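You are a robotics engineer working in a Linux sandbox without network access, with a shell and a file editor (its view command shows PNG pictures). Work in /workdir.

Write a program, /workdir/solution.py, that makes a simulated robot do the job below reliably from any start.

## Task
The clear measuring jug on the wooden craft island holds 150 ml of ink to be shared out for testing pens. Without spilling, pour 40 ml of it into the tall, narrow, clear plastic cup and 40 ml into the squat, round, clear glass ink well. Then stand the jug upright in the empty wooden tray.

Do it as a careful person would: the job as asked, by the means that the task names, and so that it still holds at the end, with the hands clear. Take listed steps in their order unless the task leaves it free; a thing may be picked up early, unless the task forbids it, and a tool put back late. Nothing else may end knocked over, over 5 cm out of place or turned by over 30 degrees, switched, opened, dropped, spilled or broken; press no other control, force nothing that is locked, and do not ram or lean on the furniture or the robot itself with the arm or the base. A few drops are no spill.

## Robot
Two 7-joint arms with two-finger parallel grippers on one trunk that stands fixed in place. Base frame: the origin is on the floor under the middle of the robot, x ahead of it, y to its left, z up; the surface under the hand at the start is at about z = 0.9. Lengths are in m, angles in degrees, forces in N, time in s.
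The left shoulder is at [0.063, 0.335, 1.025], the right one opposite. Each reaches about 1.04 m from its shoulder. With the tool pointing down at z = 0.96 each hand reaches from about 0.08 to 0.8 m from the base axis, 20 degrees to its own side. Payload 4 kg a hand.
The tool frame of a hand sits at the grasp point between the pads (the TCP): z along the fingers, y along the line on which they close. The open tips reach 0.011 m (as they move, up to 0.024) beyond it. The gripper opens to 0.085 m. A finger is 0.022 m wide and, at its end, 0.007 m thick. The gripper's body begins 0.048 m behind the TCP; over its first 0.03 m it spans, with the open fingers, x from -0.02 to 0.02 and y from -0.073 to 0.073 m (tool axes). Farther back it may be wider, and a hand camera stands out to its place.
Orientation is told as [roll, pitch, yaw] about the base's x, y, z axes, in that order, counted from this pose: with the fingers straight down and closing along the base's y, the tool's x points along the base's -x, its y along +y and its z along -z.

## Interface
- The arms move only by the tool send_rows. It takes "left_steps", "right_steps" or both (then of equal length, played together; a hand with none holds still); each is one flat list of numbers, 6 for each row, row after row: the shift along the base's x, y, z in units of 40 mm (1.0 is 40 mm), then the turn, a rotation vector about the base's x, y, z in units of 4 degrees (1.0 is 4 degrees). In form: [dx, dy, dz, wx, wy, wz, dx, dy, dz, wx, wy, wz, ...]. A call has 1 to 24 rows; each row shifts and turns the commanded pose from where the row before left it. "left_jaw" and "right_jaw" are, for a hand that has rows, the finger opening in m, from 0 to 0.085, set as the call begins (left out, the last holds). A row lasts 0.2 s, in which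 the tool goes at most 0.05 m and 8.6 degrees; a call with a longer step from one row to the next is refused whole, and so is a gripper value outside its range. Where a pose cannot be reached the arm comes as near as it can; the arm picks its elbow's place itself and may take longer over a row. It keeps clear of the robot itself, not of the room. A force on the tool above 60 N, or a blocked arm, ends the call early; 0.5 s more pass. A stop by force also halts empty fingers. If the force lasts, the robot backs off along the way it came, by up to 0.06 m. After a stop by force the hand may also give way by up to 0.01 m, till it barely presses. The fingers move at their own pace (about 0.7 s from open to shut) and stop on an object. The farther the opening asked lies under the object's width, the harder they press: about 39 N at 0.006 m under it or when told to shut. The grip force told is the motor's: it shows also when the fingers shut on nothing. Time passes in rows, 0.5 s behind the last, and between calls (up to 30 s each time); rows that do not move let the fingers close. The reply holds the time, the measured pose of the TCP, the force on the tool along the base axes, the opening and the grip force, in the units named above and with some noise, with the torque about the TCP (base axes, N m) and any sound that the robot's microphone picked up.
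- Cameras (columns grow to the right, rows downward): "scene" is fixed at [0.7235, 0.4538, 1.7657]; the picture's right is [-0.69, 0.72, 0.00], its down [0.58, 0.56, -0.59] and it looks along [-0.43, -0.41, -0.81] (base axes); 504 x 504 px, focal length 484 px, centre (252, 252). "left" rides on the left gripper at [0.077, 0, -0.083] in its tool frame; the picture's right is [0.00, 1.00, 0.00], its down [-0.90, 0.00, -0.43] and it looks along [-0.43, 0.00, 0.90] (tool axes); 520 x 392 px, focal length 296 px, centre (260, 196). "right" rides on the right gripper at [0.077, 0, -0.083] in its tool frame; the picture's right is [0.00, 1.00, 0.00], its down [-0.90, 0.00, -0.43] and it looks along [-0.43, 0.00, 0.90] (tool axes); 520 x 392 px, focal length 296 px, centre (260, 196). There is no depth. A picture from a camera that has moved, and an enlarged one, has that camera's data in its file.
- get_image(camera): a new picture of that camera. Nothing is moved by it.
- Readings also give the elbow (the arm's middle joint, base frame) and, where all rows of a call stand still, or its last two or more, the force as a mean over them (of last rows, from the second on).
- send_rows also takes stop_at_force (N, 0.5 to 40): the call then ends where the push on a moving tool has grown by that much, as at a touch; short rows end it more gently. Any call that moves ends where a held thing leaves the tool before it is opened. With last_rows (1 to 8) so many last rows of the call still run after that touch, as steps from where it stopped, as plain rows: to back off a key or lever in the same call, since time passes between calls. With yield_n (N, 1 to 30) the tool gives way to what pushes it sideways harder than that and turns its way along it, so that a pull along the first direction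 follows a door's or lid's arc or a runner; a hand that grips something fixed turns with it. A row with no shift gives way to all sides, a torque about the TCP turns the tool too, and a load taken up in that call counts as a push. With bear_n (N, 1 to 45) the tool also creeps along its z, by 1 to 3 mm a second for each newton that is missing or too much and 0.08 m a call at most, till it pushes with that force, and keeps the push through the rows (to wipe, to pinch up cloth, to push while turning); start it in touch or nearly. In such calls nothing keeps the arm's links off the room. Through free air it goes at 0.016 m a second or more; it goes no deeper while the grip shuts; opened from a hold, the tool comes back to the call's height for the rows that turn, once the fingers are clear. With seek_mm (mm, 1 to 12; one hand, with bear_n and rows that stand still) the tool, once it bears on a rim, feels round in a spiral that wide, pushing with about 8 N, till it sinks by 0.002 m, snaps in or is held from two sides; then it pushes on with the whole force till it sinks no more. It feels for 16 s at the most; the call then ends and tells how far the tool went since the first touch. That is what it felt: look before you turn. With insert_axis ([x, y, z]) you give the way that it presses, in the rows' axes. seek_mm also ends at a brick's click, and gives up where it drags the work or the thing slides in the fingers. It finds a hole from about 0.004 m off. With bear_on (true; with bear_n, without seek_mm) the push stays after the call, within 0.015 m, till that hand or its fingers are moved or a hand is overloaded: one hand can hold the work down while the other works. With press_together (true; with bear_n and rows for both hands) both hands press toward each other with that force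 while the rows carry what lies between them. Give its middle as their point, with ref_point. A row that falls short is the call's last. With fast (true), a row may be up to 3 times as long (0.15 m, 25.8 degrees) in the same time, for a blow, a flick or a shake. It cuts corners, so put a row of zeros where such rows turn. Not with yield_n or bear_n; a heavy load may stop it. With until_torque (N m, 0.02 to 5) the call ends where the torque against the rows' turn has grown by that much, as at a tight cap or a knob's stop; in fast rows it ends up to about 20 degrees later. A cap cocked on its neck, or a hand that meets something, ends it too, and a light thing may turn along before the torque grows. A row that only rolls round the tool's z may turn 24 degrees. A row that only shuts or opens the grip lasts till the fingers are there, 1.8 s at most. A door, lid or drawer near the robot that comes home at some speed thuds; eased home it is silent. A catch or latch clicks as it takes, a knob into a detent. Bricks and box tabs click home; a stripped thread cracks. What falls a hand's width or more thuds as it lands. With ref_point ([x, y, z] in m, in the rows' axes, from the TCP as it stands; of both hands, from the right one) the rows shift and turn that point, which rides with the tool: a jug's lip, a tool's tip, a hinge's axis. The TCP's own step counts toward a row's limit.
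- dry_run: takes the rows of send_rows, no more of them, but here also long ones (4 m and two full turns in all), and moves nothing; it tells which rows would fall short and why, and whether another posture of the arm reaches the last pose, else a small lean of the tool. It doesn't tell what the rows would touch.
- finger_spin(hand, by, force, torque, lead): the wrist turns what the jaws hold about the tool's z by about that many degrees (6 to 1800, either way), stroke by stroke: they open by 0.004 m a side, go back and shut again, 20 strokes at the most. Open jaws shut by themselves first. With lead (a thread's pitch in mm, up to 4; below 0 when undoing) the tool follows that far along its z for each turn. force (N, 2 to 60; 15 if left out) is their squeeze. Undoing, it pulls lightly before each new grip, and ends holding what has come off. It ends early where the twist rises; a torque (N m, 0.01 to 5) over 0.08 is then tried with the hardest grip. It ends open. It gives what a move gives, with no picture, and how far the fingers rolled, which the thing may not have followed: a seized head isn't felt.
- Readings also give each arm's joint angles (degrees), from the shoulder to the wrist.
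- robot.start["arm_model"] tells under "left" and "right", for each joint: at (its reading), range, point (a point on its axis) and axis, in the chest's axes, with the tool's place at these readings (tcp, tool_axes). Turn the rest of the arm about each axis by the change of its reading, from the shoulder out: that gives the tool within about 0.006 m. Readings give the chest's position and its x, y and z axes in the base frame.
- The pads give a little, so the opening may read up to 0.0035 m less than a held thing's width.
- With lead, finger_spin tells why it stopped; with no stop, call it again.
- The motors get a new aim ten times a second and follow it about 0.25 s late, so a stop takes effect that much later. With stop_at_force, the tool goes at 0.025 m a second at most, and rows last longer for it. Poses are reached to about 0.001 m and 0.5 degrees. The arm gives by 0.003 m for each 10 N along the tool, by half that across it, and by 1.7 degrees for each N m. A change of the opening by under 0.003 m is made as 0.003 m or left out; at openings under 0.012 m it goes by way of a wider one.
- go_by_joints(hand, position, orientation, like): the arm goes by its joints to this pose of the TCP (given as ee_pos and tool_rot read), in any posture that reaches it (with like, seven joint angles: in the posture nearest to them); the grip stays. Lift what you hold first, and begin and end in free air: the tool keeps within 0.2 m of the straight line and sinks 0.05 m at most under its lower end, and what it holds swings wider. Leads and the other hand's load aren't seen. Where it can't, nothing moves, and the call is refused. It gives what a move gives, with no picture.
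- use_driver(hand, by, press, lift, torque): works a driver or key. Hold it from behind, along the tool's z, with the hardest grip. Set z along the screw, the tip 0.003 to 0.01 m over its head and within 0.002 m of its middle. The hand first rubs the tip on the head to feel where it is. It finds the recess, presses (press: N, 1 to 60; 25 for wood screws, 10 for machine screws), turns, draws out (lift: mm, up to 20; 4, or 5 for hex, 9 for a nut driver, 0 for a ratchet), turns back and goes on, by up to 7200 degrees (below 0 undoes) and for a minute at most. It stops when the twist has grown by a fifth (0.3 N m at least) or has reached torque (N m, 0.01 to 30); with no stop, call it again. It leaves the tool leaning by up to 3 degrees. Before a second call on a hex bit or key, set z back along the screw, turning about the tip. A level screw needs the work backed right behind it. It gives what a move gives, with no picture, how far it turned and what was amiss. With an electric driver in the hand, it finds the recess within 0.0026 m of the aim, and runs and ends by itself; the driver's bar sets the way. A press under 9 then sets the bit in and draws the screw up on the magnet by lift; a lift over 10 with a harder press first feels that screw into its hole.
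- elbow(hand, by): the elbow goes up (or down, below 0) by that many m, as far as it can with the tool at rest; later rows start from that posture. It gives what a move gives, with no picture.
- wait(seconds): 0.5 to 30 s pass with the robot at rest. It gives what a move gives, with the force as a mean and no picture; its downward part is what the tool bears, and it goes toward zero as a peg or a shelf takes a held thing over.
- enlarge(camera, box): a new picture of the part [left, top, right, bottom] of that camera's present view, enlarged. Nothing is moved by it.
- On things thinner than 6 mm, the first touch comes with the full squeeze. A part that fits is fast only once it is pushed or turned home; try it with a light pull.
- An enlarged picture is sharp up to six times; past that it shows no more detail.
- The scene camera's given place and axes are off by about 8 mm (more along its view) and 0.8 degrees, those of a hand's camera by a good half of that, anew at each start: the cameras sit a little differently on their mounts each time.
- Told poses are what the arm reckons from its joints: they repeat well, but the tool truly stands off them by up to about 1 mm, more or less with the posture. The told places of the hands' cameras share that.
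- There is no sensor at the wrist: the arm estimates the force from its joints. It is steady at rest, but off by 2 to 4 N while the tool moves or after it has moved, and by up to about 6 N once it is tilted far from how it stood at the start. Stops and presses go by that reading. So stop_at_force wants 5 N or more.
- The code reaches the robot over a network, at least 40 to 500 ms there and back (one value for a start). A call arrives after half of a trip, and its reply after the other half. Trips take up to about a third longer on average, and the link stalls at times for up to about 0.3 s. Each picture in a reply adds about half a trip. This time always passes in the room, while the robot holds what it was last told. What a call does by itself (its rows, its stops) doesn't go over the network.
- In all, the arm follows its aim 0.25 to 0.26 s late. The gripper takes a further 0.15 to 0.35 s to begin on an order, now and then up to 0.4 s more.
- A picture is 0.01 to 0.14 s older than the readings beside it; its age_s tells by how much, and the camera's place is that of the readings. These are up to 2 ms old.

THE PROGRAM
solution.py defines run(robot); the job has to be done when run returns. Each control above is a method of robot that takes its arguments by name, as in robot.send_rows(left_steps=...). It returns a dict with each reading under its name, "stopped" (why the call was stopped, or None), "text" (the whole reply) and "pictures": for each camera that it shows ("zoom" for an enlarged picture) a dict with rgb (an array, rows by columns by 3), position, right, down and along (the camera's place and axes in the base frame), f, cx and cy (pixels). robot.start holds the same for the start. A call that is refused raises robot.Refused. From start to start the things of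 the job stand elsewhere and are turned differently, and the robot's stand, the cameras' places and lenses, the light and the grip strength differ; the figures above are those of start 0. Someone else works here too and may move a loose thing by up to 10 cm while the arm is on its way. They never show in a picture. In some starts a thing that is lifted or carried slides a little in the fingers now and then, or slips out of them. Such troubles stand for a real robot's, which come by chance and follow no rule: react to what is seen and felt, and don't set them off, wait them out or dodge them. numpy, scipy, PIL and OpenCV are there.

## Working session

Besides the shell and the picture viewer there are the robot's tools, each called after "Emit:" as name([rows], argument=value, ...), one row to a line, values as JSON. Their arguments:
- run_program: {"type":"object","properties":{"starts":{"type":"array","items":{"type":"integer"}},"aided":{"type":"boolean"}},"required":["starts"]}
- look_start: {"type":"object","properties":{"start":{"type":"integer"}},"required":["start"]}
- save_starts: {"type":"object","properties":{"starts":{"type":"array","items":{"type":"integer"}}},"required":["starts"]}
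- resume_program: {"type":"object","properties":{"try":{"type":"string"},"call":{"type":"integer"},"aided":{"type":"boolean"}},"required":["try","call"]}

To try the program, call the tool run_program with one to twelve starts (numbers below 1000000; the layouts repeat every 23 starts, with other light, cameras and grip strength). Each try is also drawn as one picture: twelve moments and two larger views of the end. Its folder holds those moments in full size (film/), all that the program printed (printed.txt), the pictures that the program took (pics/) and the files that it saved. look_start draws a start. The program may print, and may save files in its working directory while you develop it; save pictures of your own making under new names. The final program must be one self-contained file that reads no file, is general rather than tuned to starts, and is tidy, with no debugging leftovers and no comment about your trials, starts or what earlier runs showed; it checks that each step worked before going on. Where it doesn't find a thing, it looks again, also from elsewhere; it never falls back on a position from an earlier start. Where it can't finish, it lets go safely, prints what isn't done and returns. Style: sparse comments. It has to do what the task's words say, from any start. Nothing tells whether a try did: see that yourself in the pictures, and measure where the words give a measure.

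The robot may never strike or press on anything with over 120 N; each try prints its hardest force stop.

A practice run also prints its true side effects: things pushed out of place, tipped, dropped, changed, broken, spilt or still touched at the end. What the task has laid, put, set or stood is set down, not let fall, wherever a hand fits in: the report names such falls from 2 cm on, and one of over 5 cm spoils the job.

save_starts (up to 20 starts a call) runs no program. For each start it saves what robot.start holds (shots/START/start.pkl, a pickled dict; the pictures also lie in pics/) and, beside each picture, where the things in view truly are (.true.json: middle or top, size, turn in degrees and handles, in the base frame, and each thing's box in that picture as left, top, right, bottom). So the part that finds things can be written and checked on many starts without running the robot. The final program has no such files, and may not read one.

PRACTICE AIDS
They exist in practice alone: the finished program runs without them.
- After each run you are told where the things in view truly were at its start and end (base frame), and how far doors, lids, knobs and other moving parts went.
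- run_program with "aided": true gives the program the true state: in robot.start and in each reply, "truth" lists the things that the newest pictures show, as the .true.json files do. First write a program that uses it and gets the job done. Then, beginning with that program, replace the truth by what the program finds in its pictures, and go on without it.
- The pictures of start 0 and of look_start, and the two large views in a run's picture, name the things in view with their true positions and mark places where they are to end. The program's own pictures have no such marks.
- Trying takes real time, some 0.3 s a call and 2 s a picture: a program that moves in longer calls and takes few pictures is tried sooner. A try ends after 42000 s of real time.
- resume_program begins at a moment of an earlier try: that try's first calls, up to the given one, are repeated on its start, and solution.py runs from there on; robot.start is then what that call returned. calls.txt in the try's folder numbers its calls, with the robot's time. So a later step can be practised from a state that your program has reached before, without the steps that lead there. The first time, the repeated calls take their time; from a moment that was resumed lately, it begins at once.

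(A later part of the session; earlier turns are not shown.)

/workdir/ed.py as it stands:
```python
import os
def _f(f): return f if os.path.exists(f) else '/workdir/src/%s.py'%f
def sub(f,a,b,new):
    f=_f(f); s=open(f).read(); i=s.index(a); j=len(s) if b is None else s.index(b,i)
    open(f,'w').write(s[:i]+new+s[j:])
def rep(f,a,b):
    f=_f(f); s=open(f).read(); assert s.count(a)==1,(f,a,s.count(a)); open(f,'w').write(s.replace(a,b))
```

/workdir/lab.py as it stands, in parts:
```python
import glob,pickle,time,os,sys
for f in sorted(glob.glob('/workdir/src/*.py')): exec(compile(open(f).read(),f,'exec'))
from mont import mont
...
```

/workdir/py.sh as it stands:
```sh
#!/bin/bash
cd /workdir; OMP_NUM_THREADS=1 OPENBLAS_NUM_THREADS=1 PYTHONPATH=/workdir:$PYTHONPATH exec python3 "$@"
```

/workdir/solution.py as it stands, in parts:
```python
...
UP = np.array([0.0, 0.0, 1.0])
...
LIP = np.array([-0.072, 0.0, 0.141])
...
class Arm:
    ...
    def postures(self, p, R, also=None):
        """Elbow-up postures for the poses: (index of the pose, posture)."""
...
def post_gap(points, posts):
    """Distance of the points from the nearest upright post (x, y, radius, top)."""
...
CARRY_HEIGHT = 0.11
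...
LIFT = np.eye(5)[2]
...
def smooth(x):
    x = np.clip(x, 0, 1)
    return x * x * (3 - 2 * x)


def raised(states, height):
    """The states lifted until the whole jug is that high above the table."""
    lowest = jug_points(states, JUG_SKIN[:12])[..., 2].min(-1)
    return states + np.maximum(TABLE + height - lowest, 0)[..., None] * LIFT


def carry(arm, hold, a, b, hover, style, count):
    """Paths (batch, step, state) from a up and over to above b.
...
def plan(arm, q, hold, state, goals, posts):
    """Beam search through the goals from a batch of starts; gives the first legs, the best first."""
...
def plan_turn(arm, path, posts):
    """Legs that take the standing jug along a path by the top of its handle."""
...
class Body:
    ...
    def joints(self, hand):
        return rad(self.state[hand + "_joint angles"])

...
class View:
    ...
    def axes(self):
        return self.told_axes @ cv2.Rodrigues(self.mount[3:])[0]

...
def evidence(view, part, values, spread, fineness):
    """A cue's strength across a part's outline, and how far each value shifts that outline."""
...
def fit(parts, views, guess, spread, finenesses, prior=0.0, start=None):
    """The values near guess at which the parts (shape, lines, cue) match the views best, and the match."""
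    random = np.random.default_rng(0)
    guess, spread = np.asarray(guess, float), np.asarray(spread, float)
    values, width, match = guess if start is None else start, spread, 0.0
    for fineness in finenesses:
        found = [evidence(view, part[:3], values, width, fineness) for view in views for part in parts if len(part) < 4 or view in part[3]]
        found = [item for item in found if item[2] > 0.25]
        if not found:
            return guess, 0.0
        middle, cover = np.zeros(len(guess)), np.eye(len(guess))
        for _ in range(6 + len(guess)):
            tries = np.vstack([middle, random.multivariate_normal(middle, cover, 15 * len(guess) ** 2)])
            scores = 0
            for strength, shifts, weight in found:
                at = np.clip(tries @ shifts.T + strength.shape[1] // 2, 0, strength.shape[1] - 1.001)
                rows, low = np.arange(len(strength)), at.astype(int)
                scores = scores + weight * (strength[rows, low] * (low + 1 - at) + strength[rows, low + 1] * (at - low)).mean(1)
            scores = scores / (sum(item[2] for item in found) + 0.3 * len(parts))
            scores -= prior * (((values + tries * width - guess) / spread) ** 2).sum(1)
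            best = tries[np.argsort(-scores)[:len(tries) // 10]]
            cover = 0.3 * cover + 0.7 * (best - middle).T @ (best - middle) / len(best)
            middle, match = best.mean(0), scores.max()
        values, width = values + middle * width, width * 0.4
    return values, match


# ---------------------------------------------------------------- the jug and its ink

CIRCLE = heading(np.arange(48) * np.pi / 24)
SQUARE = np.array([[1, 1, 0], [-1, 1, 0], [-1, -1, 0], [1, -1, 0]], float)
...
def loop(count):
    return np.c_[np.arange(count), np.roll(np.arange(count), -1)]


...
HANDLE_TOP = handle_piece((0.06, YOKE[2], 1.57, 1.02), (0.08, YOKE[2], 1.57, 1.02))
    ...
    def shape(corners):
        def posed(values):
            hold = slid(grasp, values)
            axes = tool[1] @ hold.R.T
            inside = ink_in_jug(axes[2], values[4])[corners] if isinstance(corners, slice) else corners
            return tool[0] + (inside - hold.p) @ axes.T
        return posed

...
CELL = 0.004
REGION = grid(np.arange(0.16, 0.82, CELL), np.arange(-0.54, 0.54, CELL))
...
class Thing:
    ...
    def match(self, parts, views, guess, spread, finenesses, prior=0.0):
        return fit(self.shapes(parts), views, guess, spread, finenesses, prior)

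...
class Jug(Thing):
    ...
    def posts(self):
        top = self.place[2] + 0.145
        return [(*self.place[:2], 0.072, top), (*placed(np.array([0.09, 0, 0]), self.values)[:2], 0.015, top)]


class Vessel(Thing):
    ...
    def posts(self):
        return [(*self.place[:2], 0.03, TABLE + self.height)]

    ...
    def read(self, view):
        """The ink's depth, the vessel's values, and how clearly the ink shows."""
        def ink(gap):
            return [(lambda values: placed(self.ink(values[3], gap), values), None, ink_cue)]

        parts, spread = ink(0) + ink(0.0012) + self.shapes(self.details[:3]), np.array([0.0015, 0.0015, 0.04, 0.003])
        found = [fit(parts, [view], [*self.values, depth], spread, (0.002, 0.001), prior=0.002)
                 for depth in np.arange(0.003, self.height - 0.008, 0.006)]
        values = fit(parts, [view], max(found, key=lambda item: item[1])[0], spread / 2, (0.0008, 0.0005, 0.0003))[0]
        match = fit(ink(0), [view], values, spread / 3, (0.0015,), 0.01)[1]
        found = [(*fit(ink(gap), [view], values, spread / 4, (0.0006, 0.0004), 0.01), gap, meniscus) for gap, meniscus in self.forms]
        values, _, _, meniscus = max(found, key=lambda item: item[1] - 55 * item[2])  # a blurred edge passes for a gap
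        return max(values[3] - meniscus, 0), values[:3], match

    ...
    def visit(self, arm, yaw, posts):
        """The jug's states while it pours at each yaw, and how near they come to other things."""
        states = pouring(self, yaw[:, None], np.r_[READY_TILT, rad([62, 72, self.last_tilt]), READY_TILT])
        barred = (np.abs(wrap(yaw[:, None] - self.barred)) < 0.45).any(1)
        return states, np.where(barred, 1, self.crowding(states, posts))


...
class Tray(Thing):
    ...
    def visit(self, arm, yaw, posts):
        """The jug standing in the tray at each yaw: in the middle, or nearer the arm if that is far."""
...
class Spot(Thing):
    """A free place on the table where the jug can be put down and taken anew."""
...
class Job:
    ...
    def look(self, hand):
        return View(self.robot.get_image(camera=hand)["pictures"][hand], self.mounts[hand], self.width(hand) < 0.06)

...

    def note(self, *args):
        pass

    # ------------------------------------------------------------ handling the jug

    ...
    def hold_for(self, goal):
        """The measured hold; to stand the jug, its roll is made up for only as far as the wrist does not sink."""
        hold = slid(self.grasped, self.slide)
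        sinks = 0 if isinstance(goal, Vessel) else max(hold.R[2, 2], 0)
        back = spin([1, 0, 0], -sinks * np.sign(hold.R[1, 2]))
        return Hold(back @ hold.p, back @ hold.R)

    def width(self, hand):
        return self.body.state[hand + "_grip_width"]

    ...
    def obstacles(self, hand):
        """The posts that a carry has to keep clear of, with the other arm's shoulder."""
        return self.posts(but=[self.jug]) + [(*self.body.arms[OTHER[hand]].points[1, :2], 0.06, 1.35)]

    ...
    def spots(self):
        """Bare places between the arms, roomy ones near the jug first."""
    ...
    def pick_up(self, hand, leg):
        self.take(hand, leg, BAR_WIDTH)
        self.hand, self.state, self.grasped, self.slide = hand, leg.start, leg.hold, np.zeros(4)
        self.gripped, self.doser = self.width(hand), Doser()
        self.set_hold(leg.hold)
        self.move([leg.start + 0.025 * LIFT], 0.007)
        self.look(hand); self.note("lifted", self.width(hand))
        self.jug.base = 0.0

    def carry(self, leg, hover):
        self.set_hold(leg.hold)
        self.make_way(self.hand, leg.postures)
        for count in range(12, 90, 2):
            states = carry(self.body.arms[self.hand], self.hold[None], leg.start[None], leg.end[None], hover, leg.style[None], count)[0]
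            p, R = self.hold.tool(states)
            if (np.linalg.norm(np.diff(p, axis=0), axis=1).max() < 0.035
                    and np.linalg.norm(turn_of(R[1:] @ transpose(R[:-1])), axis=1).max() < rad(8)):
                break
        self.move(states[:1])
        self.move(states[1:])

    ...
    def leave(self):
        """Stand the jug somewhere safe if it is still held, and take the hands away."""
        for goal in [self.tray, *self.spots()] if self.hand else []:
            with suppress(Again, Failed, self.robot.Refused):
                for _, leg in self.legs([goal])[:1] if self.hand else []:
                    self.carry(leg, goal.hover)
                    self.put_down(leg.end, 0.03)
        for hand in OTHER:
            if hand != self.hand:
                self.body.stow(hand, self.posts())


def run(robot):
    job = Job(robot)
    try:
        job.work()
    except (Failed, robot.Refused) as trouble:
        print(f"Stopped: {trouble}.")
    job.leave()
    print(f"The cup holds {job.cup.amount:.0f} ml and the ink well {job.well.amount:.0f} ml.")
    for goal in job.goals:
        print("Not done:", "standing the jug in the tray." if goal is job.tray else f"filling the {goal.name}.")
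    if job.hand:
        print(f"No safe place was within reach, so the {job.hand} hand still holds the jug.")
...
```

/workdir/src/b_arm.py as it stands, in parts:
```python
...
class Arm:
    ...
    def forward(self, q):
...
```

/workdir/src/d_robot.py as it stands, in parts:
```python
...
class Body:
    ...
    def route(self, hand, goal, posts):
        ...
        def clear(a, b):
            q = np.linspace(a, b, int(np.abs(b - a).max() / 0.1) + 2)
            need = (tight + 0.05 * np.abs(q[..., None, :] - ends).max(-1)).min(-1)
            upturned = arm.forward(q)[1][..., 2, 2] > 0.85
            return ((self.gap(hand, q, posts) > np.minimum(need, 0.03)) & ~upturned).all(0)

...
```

```bash
cd /workdir; cat > tmp/e4.py <<'E'
from ed import *
rep('d_robot','''            upturned = arm.forward(q)[1][..., 2, 2] > 0.85
''','''            _, R, points, _ = arm.forward(q)
            upturned = (R[..., 2, 2] > 0.4) & (points[..., 5, 2] < 1.45)  # the arm does not swing well through these
''')
E
./py.sh tmp/e4.py; time ./py.sh mock.py "range(46)" q | cut -c1-260
```

```text
0 ok cupR0:2 cup3 b70 well2 b125 tray1 noside  0.68 -0.22  0.55  1.62 mv: t182 cpu11  
7 ok cupR0:3 cup3 b70 well2 b70 tray1 noside  0.72 -0.17  0.62  1.54 mv: t171 cpu10  
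11 ok cupR0:3 cup3 b125 well2 noside well1 noside spot1 wellL0:2 well2 b125 tray1  0.85 -0.21  0.51  1.71 mv: t245 cpu20  ['the ink well cannot be watched ther', 'the ink well cannot be watched ther']
23 ok cupR0:2 cupR0:3 cup2 b70 ~3 well1 b125 ~13 spot1 wellL0:2 well2 b125 tray1  0.73 -0.22  0.55  1.58 mv:jug t288 cpu21  ['the jug is 0.082 m from where it wa']
24 ok cupL24:3 cup3 b125 well2 b125 well2 b108 tray1  0.61 -0.31  0.43  1.3  mv:ink  t181 cpu16  ['the ink well is 0.080 m from where ']
25 ok turnL90 cupL0:3 cup3 b125 well2 b125 tray1 tray1  0.85 -0.29  0.82  1.44 mv:tray t232 cpu30  ['the tray is 0.061 m from where it w']
27 ok turnL-25 cupL0:3 cup3 b125 ~8 cup3 b125 well2 b125 ~-5 well2 b125 tray1  0.59 -0.27  0.67  1.27 mv:jug t220 cpu21  ['the jug is 0.066 m from where it wa']
28 ok cupL0:3 cup3 b125 ~2 well2 b125 tray1 tray1  0.88 -0.31  0.64  1.35 mv:tray t176 cpu11  ['the tray is 0.054 m from where it w']
30 ok cupR0:3 cupR0:3 cup3 b70 well2 b70 tray1 noside  0.72 -0.17  0.63  1.54 mv:jug t207 cpu15  ['the jug is 0.071 m from where it wa']
31 ok turnL-90 cupL0:3 cup3 b90 ~4 ~10 well1 b125 tray1 tray1 ~14  0.9  -0.19  0.75  1.47 mv:tray t227 cpu30  ['the tray is 0.061 m from where it w']
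34 ok cupR0:3 cupR0:3 cup3 b125 well2 noside well1 noside spot1 wellL0:2 well2 b125 tray1  0.85 -0.21  0.51  1.71 mv:jug t279 cpu28  ['the jug is 0.094 m from where it wa', 'the ink well cannot be watched ther', 'the ink well cannot be watched ther']
35 ok cupR0:3 cupR0:3 cup3 b70 well2 b125 tray1  0.81 -0.28  0.77  1.33 mv:jug t196 cpu22  ['the jug is 0.073 m from where it wa']
36 ok cupL0:3 cup3 b125 well2 b125 well2 b125 tray1  0.86 -0.24  0.44  1.39 mv:ink  t176 cpu16  ['the ink well is 0.076 m from where ']
37 ok cupL0:3 cupL0:3 cup3 b125 well2 b125 ~4 tray1 ~-5 tray1  0.77 -0.3   0.62  1.58 mv:jug t197 cpu18  ['the jug is 0.083 m from where it wa']
38 ok cupL0:3 cup3 b108 cup3 b125 well2 b125 tray1  0.67 -0.23  0.43  1.27 mv:cup t177 cpu13  ['the cup is 0.062 m from where it wa']
40 ok cupL0:3 cup3 b125 ~-7 cup3 b125 well2 b125 ~-16 spot1 ~-20 wellL0:2 well2 b125 ~0 tray1 tray1  0.9  -0.18  0.5   1.57 mv:tray t259 cpu30  ['the tray is 0.069 m from where it w']
41 ok cupL0:3 cup3 b108 ~3 well2 b125 tray1 tray1 ~2  0.76 -0.21  0.99  1.61 mv:tray t179 cpu12  ['the tray is 0.099 m from where it w']
42 ok turnL25 turnL25 cupL0:3 cup3 b125 ~-9 cup3 b125 ~-15 spot1 cupL0:3 cup3 b125 well2 b125 ~6 well2 b140 tray1  0.82 -0.24  0.77  1.3  mv:jug t329 cpu57  ['the jug is 0.072 m from where it wa']
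43 ok turnL-120 cupL0:3 cup3 b125 ~-4 well2 b125 tray1 tray1 ~-8  0.83 -0.19  0.58  1.33 mv:tray t222 cpu21  ['the tray is 0.064 m from where it w']
failed 0 of 46
real	7m36.110s
user	14m55.906s
sys	0m1.518s
```

```bash
cd /workdir; cat > tmp/e5.py <<'E'
from ed import *
rep('i_job','''        self.look(hand); self.note("lifted", self.width(hand))
''','''        self.note("lifted", self.width(hand))
''')
rep('i_job','for goal in [self.tray, *self.spots()] if self.hand else []:','for goal in [self.tray, Spot(self.jug.place), *self.spots()] if self.hand else []:')
rep('i_job','''    except (Failed, robot.Refused) as trouble:
        print(f"Stopped: {trouble}.")
''','''    except Exception as trouble:  # whatever it is, the jug still has to be put down
        print(f"Stopped: {trouble}.")
''')
E
./py.sh tmp/e5.py; cat > final.py <<'E'
import glob,re,ast
s='\n\n\n'.join(open(f).read().strip('\n') for f in sorted(glob.glob('/workdir/src/*.py')))+'\n'
s=s.replace('    def note(self, *args):\n        pass\n\n','')
s=re.sub(r'^ *self\.note\(.*\)\n','',s,flags=re.M)
assert 'note' not in s
ast.parse(s); open('/workdir/solution.py','w').write(s)
names=re.findall(r'[A-Za-z_]\w*',s)
import collections; C=collections.Counter(names)
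defs=set(re.findall(r'(?:def|class) (\w+)',s))|set(re.findall(r'\b[A-Z][A-Z_]{2,}\b',s))|set(re.findall(r'self\.(\w+)',s))
print('once:',[d for d in defs if C[d]==1],'lines',s.count('\n'),'long',[(i+1,len(l)) for i,l in enumerate(s.split('\n')) if len(l)>120])
E
python3 final.py; python3 -m pyflakes solution.py
```

```text
once: ['TM_CCOEFF_NORMED', 'BORDER_REPLICATE', 'RGB', 'INTER_LINEAR', '__getitem__'] lines 1606 long [(273, 135), (329, 151), (456, 132), (730, 139), (741, 128), (820, 137), (966, 124), (1040, 128), (1043, 121), (1055, 133), (1113, 130), (1311, 125), (1374, 126), (1387, 121), (1452, 126), (1481, 136)]
python3.13: No module named pyflakes
```

```bash
cd /workdir; awk 'length>120{print FILENAME":"FNR": "$0}' src/*.py
```

```text
src/c_plan.py:88:     path = raised(top_a * (1 - over) + top_b * over - LIFT, (CARRY_HEIGHT + (hover - CARRY_HEIGHT) * smooth(1.6 * over - 0.6))[..., 0])
src/c_plan.py:144:         kind = np.c_[np.round(visit[:, 0, 3] / 0.3), np.round(postures[:, -1, 6] / 1.5), np.round(postures[:, -1, 4] / 2), np.sign(hold[i].R[:, 1, 2])]
src/d_robot.py:90:         stops = now + (goal - now) * share + self.random.normal(size=(90, 7)) * [.4, .3, .3, .3, .4, .4, 0] - [0, .2, 0, 0, 0, 0, 0]
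src/f_fit.py:101:         found = [evidence(view, part[:3], values, width, fineness) for view in views for part in parts if len(part) < 4 or view in part[3]]
src/f_fit.py:112:                 scores = scores + weight * (strength[rows, low] * (low + 1 - at) + strength[rows, low + 1] * (at - low)).mean(1)
src/g_jug.py:72:     parts = 2 * lines + [(shape(slice(32)), None, ink_cue)] + [(shape(HANDLE_TOP), None, cue, views[:1]) for cue in (line_cue, dark_cue)]
src/h_things.py:99:         return self.match(parts, views, max(found, key=lambda item: item[1])[0], np.multiply(spread, 0.5), (0.0015, 0.0008))
src/h_things.py:173:         return [(outside, None, veil_cue), (outside, None, line_cue), (rim, loop(len(rim)), line_cue), (inside, None, veil_cue)]
src/h_things.py:176:         return np.vstack([self.section * (self.bore + self.taper * z - gap) + UP * (self.floor + z) for z in (0, depth)])
src/h_things.py:188:         found = [(*fit(ink(gap), [view], values, spread / 4, (0.0006, 0.0004), 0.01), gap, meniscus) for gap, meniscus in self.forms]
src/h_things.py:246:         foot = np.clip(want - 0.25 * handle, -room - np.minimum(-0.053, handle - 0.015), room - np.maximum(0.053, handle + 0.015))
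src/i_job.py:184:         return np.r_[p + axes @ (LIP - self.hold.p), np.arctan2(-axes[0, 1], axes[1, 1]), np.arctan2(axes[2, 0], axes[2, 2])]
src/i_job.py:247:         return [(hand, leg) for leg in plan(self.body.arms[hand], self.body.joints(hand)[None], self.hold_for(goals[0])[None],
src/i_job.py:260:         room = np.minimum(post_gap(REGION, self.posts(but=[self.jug])), CELL * ndimage.distance_transform_edt(self.bare))
src/i_job.py:325:             legs = [(hand, leg) for hand, arm in self.body.arms.items() for leg in plan_turn(arm, path, self.obstacles(hand))]
src/i_job.py:356:             states = carry(self.body.arms[self.hand], self.hold[None], leg.start[None], leg.end[None], hover, leg.style[None], count)[0]
```

```bash
cd /workdir; cat > tmp/e6.py <<'E'
from ed import *
rep('c_plan','''    path = raised(top_a * (1 - over) + top_b * over - LIFT, (CARRY_HEIGHT + (hover - CARRY_HEIGHT) * smooth(1.6 * over - 0.6))[..., 0])
''','''    height = CARRY_HEIGHT + (hover - CARRY_HEIGHT) * smooth(1.6 * over[..., 0] - 0.6)
    path = raised(top_a * (1 - over) + top_b * over - LIFT, height)
''')
rep('c_plan','''        kind = np.c_[np.round(visit[:, 0, 3] / 0.3), np.round(postures[:, -1, 6] / 1.5), np.round(postures[:, -1, 4] / 2), np.sign(hold[i].R[:, 1, 2])]
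''','''        kind = np.c_[visit[:, 0, 3] / 0.3, postures[:, -1, [6, 4]] / [1.5, 2], np.sign(hold[i].R[:, 1, 2])].round()
''')
rep('d_robot','''        stops = now + (goal - now) * share + self.random.normal(size=(90, 7)) * [.4, .3, .3, .3, .4, .4, 0] - [0, .2, 0, 0, 0, 0, 0]
        stops = np.clip(stops, arm.low + 0.15, arm.high - 0.15)
''','''        scatter = self.random.normal([0, -0.2, 0, 0, 0, 0, 0], [0.4, 0.3, 0.3, 0.3, 0.4, 0.4, 0], (90, 7))
        stops = np.clip(now + (goal - now) * share + scatter, arm.low + 0.15, arm.high - 0.15)
''')
rep('f_fit','''        found = [evidence(view, part[:3], values, width, fineness) for view in views for part in parts if len(part) < 4 or view in part[3]]
''','''        found = [evidence(view, part[:3], values, width, fineness)
                 for view in views for part in parts if len(part) < 4 or view in part[3]]
''')
rep('f_fit','''    """The values near guess at which the parts (shape, lines, cue) match the views best, and the match."""
''','''    """The values near guess at which the parts match the views best, and the match.

    A part is (shape, lines, cue), and may name after these the only views that it is sought in."""
''')
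rep('f_fit','''                scores = scores + weight * (strength[rows, low] * (low + 1 - at) + strength[rows, low + 1] * (at - low)).mean(1)
''','''                between = strength[rows, low] * (low + 1 - at) + strength[rows, low + 1] * (at - low)
                scores = scores + weight * between.mean(1)
''')
rep('f_fit','''    return values, match
''','''    return values, match


def strongest(fits):
    return max(fits, key=lambda item: item[1])[0]
''')
rep('g_jug','''    parts = 2 * lines + [(shape(slice(32)), None, ink_cue)] + [(shape(HANDLE_TOP), None, cue, views[:1]) for cue in (line_cue, dark_cue)]
''','''    handle = [(shape(HANDLE_TOP), None, cue, views[:1]) for cue in (line_cue, dark_cue)]
    parts = 2 * lines + [(shape(slice(32)), None, ink_cue)] + handle
''')
rep('g_jug','max(found, key=lambda item: item[1])[0]','strongest(found)')
rep('h_things','self.match(parts, views, max(found, key=lambda item: item[1])[0],','self.match(parts, views, strongest(found),')
rep('h_things','fit(parts, [view], max(found, key=lambda item: item[1])[0],','fit(parts, [view], strongest(found),')
rep('h_things','''        return [(outside, None, veil_cue), (outside, None, line_cue), (rim, loop(len(rim)), line_cue), (inside, None, veil_cue)]
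''','''        return [(outside, None, veil_cue), (outside, None, line_cue), (rim, loop(len(rim)), line_cue),
                (inside, None, veil_cue)]
''')
rep('h_things','''        return np.vstack([self.section * (self.bore + self.taper * z - gap) + UP * (self.floor + z) for z in (0, depth)])
''','''        return np.vstack([self.section * (self.bore + self.taper * z - gap) + UP * (self.floor + z)
                          for z in (0, depth)])
''')
rep('h_things','''0.01), gap, meniscus) for gap, meniscus in self.forms]
''','''0.01), gap, meniscus)
                 for gap, meniscus in self.forms]
''')
rep('h_things','''        foot = np.clip(want - 0.25 * handle, -room - np.minimum(-0.053, handle - 0.015), room - np.maximum(0.053, handle + 0.015))
''','''        low, high = np.minimum(-0.053, handle - 0.015), np.maximum(0.053, handle + 0.015)
        foot = np.clip(want - 0.25 * handle, -room - low, room - high)
''')
rep('i_job','''        return np.r_[p + axes @ (LIP - self.hold.p), np.arctan2(-axes[0, 1], axes[1, 1]), np.arctan2(axes[2, 0], axes[2, 2])]
''','''        yaw, tilt = np.arctan2(-axes[0, 1], axes[1, 1]), np.arctan2(axes[2, 0], axes[2, 2])
        return np.r_[p + axes @ (LIP - self.hold.p), yaw, tilt]
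''')
rep('i_job','''        return [(hand, leg) for leg in plan(self.body.arms[hand], self.body.joints(hand)[None], self.hold_for(goals[0])[None],
                                            self.state[None], goals, self.obstacles(hand))]
''','''        start = self.body.joints(hand)[None], self.hold_for(goals[0])[None], self.state[None]
        return [(hand, leg) for leg in plan(self.body.arms[hand], *start, goals, self.obstacles(hand))]
''')
rep('i_job','''        room = np.minimum(post_gap(REGION, self.posts(but=[self.jug])), CELL * ndimage.distance_transform_edt(self.bare))
''','''        room = CELL * ndimage.distance_transform_edt(self.bare)
        room = np.minimum(room, post_gap(REGION, self.posts(but=[self.jug])))
''')
rep('i_job','''            legs = [(hand, leg) for hand, arm in self.body.arms.items() for leg in plan_turn(arm, path, self.obstacles(hand))]
''','''            legs = [(hand, leg) for hand, arm in self.body.arms.items()
                    for leg in plan_turn(arm, path, self.obstacles(hand))]
''')
rep('i_job','''        for count in range(12, 90, 2):
            states = carry(self.body.arms[self.hand], self.hold[None], leg.start[None], leg.end[None], hover, leg.style[None], count)[0]
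''','''        arm = self.body.arms[self.hand]
        for count in range(12, 90, 2):
            states = carry(arm, self.hold[None], leg.start[None], leg.end[None], hover, leg.style[None], count)[0]
''')
E
./py.sh tmp/e6.py; python3 final.py; ./py.sh mock.py "[0,2,6,11]" | cut -c1-200; cp -r src tmp/src_022
```

```text
once: ['__getitem__', 'TM_CCOEFF_NORMED', 'RGB', 'BORDER_REPLICATE', 'INTER_LINEAR'] lines 1624 long []
0 ok cupR0:2 cup3 b70 well2 b125 tray1 noside  0.68 -0.22  0.55  1.62 mv: t181 cpu10  
2 ok turnL90 cupL0:3 cup3 b125 well2 b125 tray1  0.83 -0.3   0.82  1.44 mv: t214 cpu27  
6 ok cupL0:1 cup1 b125 spot1 wellL24:2 well2 b140 tray1  0.66 -0.28  0.8   1.71 mv: t214 cpu24  
11 ok cupR0:3 cup3 b125 well2 noside well1 noside spot1 wellL0:2 well2 b125 tray1  0.85 -0.21  0.51  1.71 mv: t244 cpu19  ['the ink well cannot be watched ther', 'the ink well cannot be watched ther']
failed 0 of 4
```

Emit:
run_program(starts=[1012,1015,1017,1018,1019,1021,1022,1023,1024,1027,1028,1034])

```text
start 1012: the program ran to its end; ended at 381 s after 147 calls; force stops 0; side effects: none; picture: runs/022_start1012/film.png
truly, at the start (base frame, m): measuring jug middle [0.447, 0.284, 0.972], turned 126.0 degrees; pen cup middle [0.523, 0.05, 0.942], turned 6.0 degrees; ink well middle [0.325, 0.09, 0.923], turned 130.0 degrees; finished work tray middle [0.369, -0.186, 0.917], turned -3.0 degrees; paste pump middle [0.415, -0.4, 1.044], slid to -0.0 (shut 0.0, open 0.013); paste dispenser middle [0.396, -0.4, 0.956], turned 90.0 degrees; ink swab middle [0.6, 0.134, 0.904], turned 90.0 degrees; paste pot middle [0.496, -0.4, 0.923], turned 0.0 degrees; swatch card middle [0.65, -0.01, 0.901], turned 0.0 degrees
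truly, at the end (base frame, m): measuring jug middle [0.363, -0.171, 0.98], turned 158.0 degrees; pen cup middle [0.523, 0.05, 0.942], turned 6.0 degrees; ink well middle [0.325, 0.09, 0.923], turned 130.0 degrees; finished work tray middle [0.369, -0.186, 0.917], turned -2.0 degrees; paste pump middle [0.415, -0.4, 1.044], slid to -0.0 (shut 0.0, open 0.013); paste dispenser middle [0.396, -0.4, 0.956], turned 90.0 degrees; paste pot middle [0.496, -0.4, 0.923], turned 0.0 degrees; wrapping cloth middle [0.46, 0.57, 0.9], its own corners [[0.299, 0.391, 0.9], [0.639, 0.409, 0.9], [0.621, 0.749, 0.9], [0.281, 0.731, 0.9]], 100% lying open
truly, parts that move: paste pump slides from 0 (shut) to 13 (open) mm: -0 at the start, -0 to -0 on the way, -0 at the end
The cup holds 39 ml and the ink well 39 ml.

start 1015: the program ran to its end; ended at 326 s after 140 calls; force stops 0; side effects: none; picture: runs/022_start1015/film.png
truly, at the start (base frame, m): measuring jug middle [0.452, 0.29, 0.972], turned -137.0 degrees; pen cup middle [0.424, 0.073, 0.942], turned -96.0 degrees; ink well middle [0.631, -0.134, 0.923], turned -28.0 degrees; finished work tray middle [0.53, -0.34, 0.917], turned 0.0 degrees; paste pump middle [0.549, -0.52, 1.044], slid to -0.0 (shut 0.0, open 0.013)
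truly, at the end (base frame, m): measuring jug middle [0.485, -0.333, 0.98], turned 45.0 degrees; pen cup middle [0.424, 0.073, 0.942], turned -96.0 degrees; ink well middle [0.631, -0.134, 0.923], turned -28.0 degrees; finished work tray middle [0.53, -0.34, 0.917], turned 0.0 degrees; paste pump middle [0.549, -0.52, 1.044], slid to -0.0 (shut 0.0, open 0.013); paste dispenser middle [0.53, -0.52, 0.956], turned 90.0 degrees
truly, parts that move: paste pump slides from 0 (shut) to 13 (open) mm: -0 at the start, -0 to -0 on the way, -0 at the end
The cup holds 39 ml and the ink well 38 ml.

start 1017: the program ran to its end; ended at 246 s after 113 calls; force stops 0; side effects: none; picture: runs/022_start1017/film.png
truly, at the start (base frame, m): measuring jug middle [0.571, 0.282, 0.972], turned 24.0 degrees; pen cup middle [0.453, 0.078, 0.942], turned 53.0 degrees; ink well middle [0.45, -0.01, 0.923], turned 59.0 degrees; finished work tray middle [0.544, -0.215, 0.917], turned -175.0 degrees; wrapping cloth middle [0.56, 0.57, 0.9], its own corners [[0.399, 0.391, 0.9], [0.739, 0.409, 0.9], [0.721, 0.749, 0.9], [0.381, 0.731, 0.9]], 100% lying open; paste pump middle [0.549, -0.437, 1.044], slid to -0.0 (shut 0.0, open 0.013)
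truly, at the end (base frame, m): measuring jug middle [0.5, -0.197, 0.98], turned -6.0 degrees; pen cup middle [0.453, 0.078, 0.942], turned 53.0 degrees; ink well middle [0.45, -0.01, 0.923], turned 59.0 degrees; finished work tray middle [0.544, -0.215, 0.917], turned -175.0 degrees; paste pump middle [0.549, -0.437, 1.044], slid to -0.0 (shut 0.0, open 0.013); paste dispenser middle [0.53, -0.437, 0.956], turned 90.0 degrees; wrapping cloth middle [0.56, 0.57, 0.9], its own corners [[0.399, 0.391, 0.9], [0.739, 0.409, 0.9], [0.721, 0.749, 0.9], [0.381, 0.731, 0.9]], 100% lying open; paste pot middle [0.63, -0.437, 0.923], turned 0.0 degrees
truly, parts that move: paste pump slides from 0 (shut) to 13 (open) mm: -0 at the start, -0 to -0 on the way, -0 at the end
The cup holds 41 ml and the ink well 39 ml.

start 1018: the program ran to its end; ended at 411 s after 179 calls; force stops 0; side effects: none; picture: runs/022_start1018/film.png
truly, at the start (base frame, m): measuring jug middle [0.416, 0.281, 0.972], turned 17.0 degrees; pen cup middle [0.535, 0.158, 0.942], turned 176.0 degrees; ink well middle [0.427, 0.127, 0.923], turned -173.0 degrees; finished work tray middle [0.445, -0.083, 0.917], turned -109.0 degrees; paste dispenser middle [0.402, -0.4, 0.956], turned 90.0 degrees; swatch card middle [0.7, -0.01, 0.901], turned 0.0 degrees; ink swab middle [0.65, 0.134, 0.904], turned 90.0 degrees
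truly, at the end (base frame, m): measuring jug middle [0.451, -0.083, 0.98], turned -178.0 degrees; pen cup middle [0.535, 0.158, 0.942], turned 176.0 degrees; ink well middle [0.427, 0.127, 0.923], turned -173.0 degrees; finished work tray middle [0.445, -0.083, 0.917], turned -109.0 degrees; paste pump middle [0.421, -0.4, 1.044], slid to -0.0 (shut 0.0, open 0.013); paste dispenser middle [0.402, -0.4, 0.956], turned 90.0 degrees; paste pot middle [0.502, -0.4, 0.923], turned 0.0 degrees; wrapping cloth middle [0.51, 0.57, 0.9], its own corners [[0.349, 0.391, 0.9], [0.689, 0.409, 0.9], [0.671, 0.749, 0.9], [0.331, 0.731, 0.9]], 100% lying open
truly, parts that move: paste pump slides from 0 (shut) to 13 (open) mm: -0 at the start, -0 to -0 on the way, -0 at the end
Planning anew: the way to the jug was not free.
The cup holds 42 ml and the ink well 40 ml.

start 1019: the program ran to its end; ended at 840 s after 427 calls; force stops 0; side effects: none; picture: runs/022_start1019/film.png
truly, at the start (base frame, m): measuring jug middle [0.517, 0.251, 0.972], turned 121.0 degrees; pen cup middle [0.449, 0.044, 0.942], turned -160.0 degrees; ink well middle [0.597, 0.088, 0.923], turned -72.0 degrees; finished work tray middle [0.528, -0.176, 0.917], turned -48.0 degrees; paste pump middle [0.52, -0.4, 1.044], slid to -0.0 (shut 0.0, open 0.013); paste dispenser middle [0.501, -0.4, 0.956], turned 90.0 degrees
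truly, at the end (base frame, m): measuring jug middle [0.531, -0.186, 0.98], turned 83.0 degrees; pen cup middle [0.449, 0.044, 0.942], turned -160.0 degrees; ink well middle [0.597, 0.088, 0.923], turned -72.0 degrees; finished work tray middle [0.528, -0.176, 0.917], turned -48.0 degrees; paste pump middle [0.52, -0.4, 1.044], slid to -0.0 (shut 0.0, open 0.013); paste dispenser middle [0.501, -0.4, 0.956], turned 90.0 degrees; paste pot middle [0.601, -0.4, 0.923], turned 0.0 degrees; wrapping cloth middle [0.56, 0.57, 0.9], its own corners [[0.399, 0.391, 0.9], [0.739, 0.409, 0.9], [0.721, 0.749, 0.9], [0.381, 0.731, 0.9]], 100% lying open
truly, parts that move: paste pump slides from 0 (shut) to 13 (open) mm: -0 at the start, -0 to -0 on the way, -0 at the end
Planning anew: the ink well cannot be watched there.
Planning anew: the tray is 0.002 m from where it was.
Planning anew: the tray is 0.001 m from where it was.
Planning anew: the tray is 0.001 m from where it was.
Planning anew: the tray is 0.000 m from where it was.
Planning anew: the tray is 0.000 m from where it was.
Planning anew: the tray is 0.000 m from where it was.
Planning anew: the tray is 0.000 m from where it was.
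Planning anew: the tray is 0.000 m from where it was.
Planning anew: the tray is 0.000 m from where it was.
Planning anew: the tray is 0.001 m from where it was.
Planning anew: the tray is 0.000 m from where it was.
Planning anew: the tray is 0.000 m from where it was.
Planning anew: the tray is 0.000 m from where it was.
Planning anew: the tray is 0.000 m from where it was.
Planning anew: the tray is 0.000 m from where it was.
Planning anew: the tray is 0.000 m from where it was.
Planning anew: the tray is 0.000 m from where it was.
Planning anew: the tray is 0.000 m from where it was.
Planning anew: the tray is 0.001 m from where it was.
Planning anew: the tray is 0.000 m from where it was.
Planning anew: the tray is 0.000 m from where it was.
Planning anew: the tray is 0.000 m from where it was.
Planning anew: the tray is 0.000 m from where it was.
Planning anew: the tray is 0.001 m from where it was.
Planning anew: the tray is 0.001 m from where it was.
Planning anew: the tray is 0.000 m from where it was.
Planning anew: the tray is 0.000 m from where it was.
Planning anew: the tray is 0.001 m from where it was.
Planning anew: the tray is 0.001 m from where it was.
Planning anew: the tray is 0.001 m from where it was.
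Planning anew: the tray is 0.000 m from where it was.
Planning anew: the tray is 0.000 m from where it was.
Stopped: too many setbacks.
The cup holds 41 ml and the ink well 40 ml.
Not done: standing the jug in the tray.

start 1021: the program ran to its end; ended at 245 s after 113 calls; force stops 0; side effects: none; picture: runs/022_start1021/film.png
truly, at the start (base frame, m): measuring jug middle [0.587, 0.308, 0.972], turned 179.0 degrees; pen cup middle [0.575, 0.015, 0.942], turned 102.0 degrees; ink well middle [0.572, 0.152, 0.923], turned 42.0 degrees; finished work tray middle [0.543, -0.213, 0.917], turned 168.0 degrees; paste pump middle [0.498, -0.4, 1.044], slid to -0.0 (shut 0.0, open 0.013); paste dispenser middle [0.479, -0.4, 0.956], turned 90.0 degrees; wrapping cloth middle [0.56, 0.57, 0.9], its own corners [[0.399, 0.391, 0.9], [0.739, 0.409, 0.9], [0.721, 0.749, 0.9], [0.381, 0.731, 0.9]], 100% lying open
truly, at the end (base frame, m): measuring jug middle [0.528, -0.188, 0.98], turned 179.0 degrees; pen cup middle [0.575, 0.015, 0.942], turned 102.0 degrees; ink well middle [0.572, 0.152, 0.923], turned 42.0 degrees; finished work tray middle [0.543, -0.213, 0.917], turned 168.0 degrees; paste pump middle [0.498, -0.4, 1.044], slid to -0.0 (shut 0.0, open 0.013); paste dispenser middle [0.479, -0.4, 0.956], turned 90.0 degrees; paste pot middle [0.579, -0.4, 0.923], turned 0.0 degrees; wrapping cloth middle [0.56, 0.57, 0.9], its own corners [[0.399, 0.391, 0.9], [0.739, 0.409, 0.9], [0.721, 0.749, 0.9], [0.381, 0.731, 0.9]], 100% lying open
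truly, parts that move: paste pump slides from 0 (shut) to 13 (open) mm: -0 at the start, -0 to -0 on the way, -0 at the end
The cup holds 40 ml and the ink well 39 ml.

start 1022: the program ran to its end; ended at 398 s after 179 calls; force stops 0; side effects: none; picture: runs/022_start1022/film.png
truly, at the start (base frame, m): measuring jug middle [0.413, 0.205, 0.972], turned -78.0 degrees; pen cup middle [0.486, -0.152, 0.942], turned 167.0 degrees; ink well middle [0.343, -0.081, 0.923], turned 93.0 degrees; finished work tray middle [0.43, -0.305, 0.917], turned 0.0 degrees; ink swab middle [0.6, 0.084, 0.904], turned 90.0 degrees; paste pump middle [0.449, -0.485, 1.044], slid to -0.0 (shut 0.0, open 0.013); swatch card middle [0.65, -0.06, 0.901], turned 0.0 degrees; book plate stamp middle [0.75, 0.11, 0.937], turned 90.0 degrees; paste dispenser middle [0.43, -0.485, 0.956], turned 90.0 degrees; art eraser middle [0.78, -0.02, 0.906], turned 70.0 degrees; blue ink pad middle [0.75, 0.23, 0.907], turned 90.0 degrees
truly, at the end (base frame, m): measuring jug middle [0.439, -0.297, 0.98], turned -153.0 degrees; pen cup middle [0.486, -0.152, 0.942], turned 167.0 degrees; ink well middle [0.343, -0.081, 0.923], turned 93.0 degrees; finished work tray middle [0.43, -0.305, 0.917], turned 0.0 degrees; paste pump middle [0.449, -0.485, 1.044], slid to -0.0 (shut 0.0, open 0.013); paste dispenser middle [0.43, -0.485, 0.956], turned 90.0 degrees; wrapping cloth middle [0.46, 0.52, 0.9], its own corners [[0.299, 0.341, 0.9], [0.639, 0.359, 0.9], [0.621, 0.699, 0.9], [0.281, 0.681, 0.9]], 100% lying open; paste pot middle [0.53, -0.485, 0.923], turned 0.0 degrees
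truly, parts that move: paste pump slides from 0 (shut) to 13 (open) mm: -0 at the start, -0 to -0 on the way, -0 at the end
The cup holds 39 ml and the ink well 38 ml.

start 1023: the program ran to its end; ended at 307 s after 136 calls; force stops 0; side effects: none; picture: runs/022_start1023/film.png
truly, at the start (base frame, m): measuring jug middle [0.449, 0.201, 0.972], turned -150.0 degrees; pen cup middle [0.288, -0.033, 0.942], turned 144.0 degrees; ink well middle [0.453, -0.056, 0.923], turned -21.0 degrees; finished work tray middle [0.465, -0.261, 0.917], turned 7.0 degrees; ink swab middle [0.6, 0.084, 0.904], turned 90.0 degrees; paste dispenser middle [0.367, -0.45, 0.956], turned 90.0 degrees; paste pot middle [0.467, -0.45, 0.923], turned 0.0 degrees; swatch card middle [0.65, -0.06, 0.901], turned 0.0 degrees
truly, at the end (base frame, m): measuring jug middle [0.416, -0.269, 0.98], turned 127.0 degrees; pen cup middle [0.288, -0.033, 0.942], turned 144.0 degrees; ink well middle [0.453, -0.056, 0.923], turned -21.0 degrees; finished work tray middle [0.465, -0.261, 0.917], turned 6.0 degrees; paste pump middle [0.386, -0.45, 1.044], slid to -0.0 (shut 0.0, open 0.013); paste dispenser middle [0.367, -0.45, 0.956], turned 90.0 degrees; paste pot middle [0.467, -0.45, 0.923], turned 0.0 degrees; wrapping cloth middle [0.46, 0.52, 0.9], its own corners [[0.299, 0.341, 0.9], [0.639, 0.359, 0.9], [0.621, 0.699, 0.9], [0.281, 0.681, 0.9]], 100% lying open
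truly, parts that move: paste pump slides from 0 (shut) to 13 (open) mm: -0 at the start, -0 to -0 on the way, -0 at the end
The cup holds 39 ml and the ink well 39 ml.

start 1024: the program ran to its end; ended at 177 s after 75 calls; force stops 0; side effects: jug tipped; jug is still touched; picture: runs/022_start1024/film.png
truly, at the start (base frame, m): measuring jug middle [0.493, 0.234, 0.972], turned 124.0 degrees; pen cup middle [0.586, 0.076, 0.942], turned -16.0 degrees; ink well middle [0.398, -0.036, 0.923], turned -133.0 degrees; finished work tray middle [0.461, -0.275, 0.917], turned -85.0 degrees; paste pump middle [0.549, -0.471, 1.044], slid to -0.0 (shut 0.0, open 0.013)
truly, at the end (base frame, m): measuring jug middle [0.275, -0.081, 1.054], turned -159.0 degrees; pen cup middle [0.586, 0.076, 0.942], turned -16.0 degrees; ink well middle [0.398, -0.036, 0.923], turned -133.0 degrees; finished work tray middle [0.461, -0.275, 0.917], turned -85.0 degrees; wrapping cloth middle [0.56, 0.52, 0.9], its own corners [[0.399, 0.341, 0.9], [0.739, 0.359, 0.9], [0.721, 0.699, 0.9], [0.381, 0.681, 0.9]], 100% lying open
truly, parts that move: paste pump slides from 0 (shut) to 13 (open) mm: -0 at the start, -0 to -0 on the way, -0 at the end
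Stopped: the right arm was stopped: stopped in row 6 (right hand): the arm was blocked (upper arm on something outside); the commanded pose is now the measured one.
The cup holds 42 ml and the ink well 0 ml.
Not done: filling the ink well.
Not done: standing the jug in the tray.
No safe place was within reach, so the right hand still holds the jug.

start 1027: the program ran to its end; ended at 345 s after 159 calls; force stops 0; side effects: none; picture: runs/022_start1027/film.png
truly, at the start (base frame, m): measuring jug middle [0.418, 0.211, 0.972], turned 11.0 degrees; pen cup middle [0.477, 0.092, 0.942], turned -108.0 degrees; ink well middle [0.596, -0.061, 0.923], turned 143.0 degrees; finished work tray middle [0.401, -0.236, 0.917], turned -100.0 degrees; paste pump middle [0.476, -0.45, 1.044], slid to -0.0 (shut 0.0, open 0.013); paste dispenser middle [0.457, -0.45, 0.956], turned 90.0 degrees; ink swab middle [0.65, 0.084, 0.904], turned 90.0 degrees
truly, at the end (base frame, m): measuring jug middle [0.428, -0.185, 0.98], turned 170.0 degrees; pen cup middle [0.477, 0.092, 0.942], turned -108.0 degrees; ink well middle [0.596, -0.061, 0.923], turned 143.0 degrees; finished work tray middle [0.401, -0.236, 0.917], turned -100.0 degrees; paste pump middle [0.476, -0.45, 1.044], slid to -0.0 (shut 0.0, open 0.013); paste dispenser middle [0.457, -0.45, 0.956], turned 90.0 degrees; paste pot middle [0.557, -0.45, 0.923], turned 0.0 degrees; wrapping cloth middle [0.51, 0.52, 0.9], its own corners [[0.349, 0.341, 0.9], [0.689, 0.359, 0.9], [0.671, 0.699, 0.9], [0.331, 0.681, 0.9]], 100% lying open
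truly, parts that move: paste pump slides from 0 (shut) to 13 (open) mm: -0 at the start, -0 to -0 on the way, -0 at the end
Planning anew: the way to the jug was not free.
The cup holds 39 ml and the ink well 39 ml.

start 1028: the program ran to its end; ended at 526 s after 194 calls; force stops 0; side effects: none; picture: runs/022_start1028/film.png
truly, at the start (base frame, m): measuring jug middle [0.492, 0.275, 0.972], turned -97.0 degrees; pen cup middle [0.275, 0.001, 0.942], turned 70.0 degrees; ink well middle [0.368, 0.105, 0.923], turned 100.0 degrees; finished work tray middle [0.369, -0.22, 0.917], turned 0.0 degrees; ink swab middle [0.6, 0.134, 0.904], turned 90.0 degrees; paste dispenser middle [0.369, -0.4, 0.956], turned 90.0 degrees; swatch card middle [0.65, -0.01, 0.901], turned 0.0 degrees; paste pot middle [0.469, -0.4, 0.923], turned 0.0 degrees; wrapping cloth middle [0.46, 0.57, 0.9], its own corners [[0.299, 0.391, 0.9], [0.639, 0.409, 0.9], [0.621, 0.749, 0.9], [0.281, 0.731, 0.9]], 100% lying open
truly, at the end (base frame, m): measuring jug middle [0.333, -0.2, 0.98], turned -13.0 degrees; pen cup middle [0.275, 0.001, 0.942], turned 70.0 degrees; ink well middle [0.368, 0.105, 0.923], turned 100.0 degrees; finished work tray middle [0.369, -0.22, 0.917], turned 0.0 degrees; paste pump middle [0.388, -0.4, 1.044], slid to -0.0 (shut 0.0, open 0.013); paste dispenser middle [0.369, -0.4, 0.956], turned 90.0 degrees; paste pot middle [0.469, -0.4, 0.923], turned 0.0 degrees; wrapping cloth middle [0.46, 0.57, 0.9], its own corners [[0.299, 0.391, 0.9], [0.639, 0.409, 0.9], [0.621, 0.749, 0.9], [0.281, 0.731, 0.9]], 100% lying open
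truly, parts that move: paste pump slides from 0 (shut) to 13 (open) mm: -0 at the start, -0 to -0 on the way, -0 at the end
Planning anew: the jug is 0.013 m from where it was.
Planning anew: the jug is 0.001 m from where it was.
The cup holds 40 ml and the ink well 38 ml.

start 1034: the program ran to its end; ended at 390 s after 169 calls; force stops 0; side effects: none; picture: runs/022_start1034/film.png
truly, at the start (base frame, m): measuring jug middle [0.472, 0.193, 0.972], turned -107.0 degrees; pen cup middle [0.292, 0.084, 0.942], turned -178.0 degrees; ink well middle [0.455, 0.017, 0.923], turned 165.0 degrees; finished work tray middle [0.418, -0.231, 0.917], turned -111.0 degrees; paste dispenser middle [0.43, -0.446, 0.956], turned 90.0 degrees; ink swab middle [0.6, 0.134, 0.904], turned 90.0 degrees; paste pot middle [0.53, -0.446, 0.923], turned 0.0 degrees; swatch card middle [0.65, -0.01, 0.901], turned 0.0 degrees
truly, at the end (base frame, m): measuring jug middle [0.43, -0.176, 0.98], turned -17.0 degrees; pen cup middle [0.292, 0.084, 0.942], turned -178.0 degrees; ink well middle [0.455, 0.017, 0.923], turned 165.0 degrees; finished work tray middle [0.418, -0.231, 0.917], turned -111.0 degrees; paste pump middle [0.449, -0.446, 1.044], slid to -0.0 (shut 0.0, open 0.013); paste dispenser middle [0.43, -0.446, 0.956], turned 90.0 degrees; paste pot middle [0.53, -0.446, 0.923], turned 0.0 degrees; wrapping cloth middle [0.46, 0.57, 0.9], its own corners [[0.299, 0.391, 0.9], [0.639, 0.409, 0.9], [0.621, 0.749, 0.9], [0.281, 0.731, 0.9]], 100% lying open
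truly, parts that move: paste pump slides from 0 (shut) to 13 (open) mm: -0 at the start, -0 to -0 on the way, -0 at the end
Planning anew: the jug is 0.004 m from where it was.
The cup holds 40 ml and the ink well 39 ml.
```

```bash
cd /workdir; tail -14 runs/022_start1024/calls.txt | cut -c1-200; ls runs/022_start1024/film runs/022_start1024/pics | tail -40 | tr '\n' ' '
```

```text
62 145.4 s enlarge
63 148.4 s send_rows
64 152.8 s send_rows
65 154.4 s wait
66 154.6 s enlarge
67 157.4 s send_rows
68 158.6 s send_rows
69 164.0 s send_rows
70 169.0 s go_by_joints
71 169.1 s get_image
72 169.3 s enlarge
73 171.1 s send_rows
74 172.2 s send_rows
75 177.4 s go_by_joints
037_right.json 037_right.png 048_left.json 048_left.png 049_zoom.json 049_zoom.png 051_right.json 051_right.png 052_zoom.json 052_zoom.png 056_zoom.json 056_zoom.png 057_right.json 057_right.png 058_zoom.json 058_zoom.png 063_zoom.json 063_zoom.png 064_right.json 064_right.png 065_zoom.json 065_zoom.png 070_zoom.json 070_zoom.png 071_right.json 071_right.png 072_zoom.json 072_zoom.png 077_zoom.json 077_zoom.png 078_right.json 078_right.png 079_zoom.json 079_zoom.png 084_zoom.json 084_zoom.png 090_left.json 090_left.png 091_zoom.json 091_zoom.png 
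```

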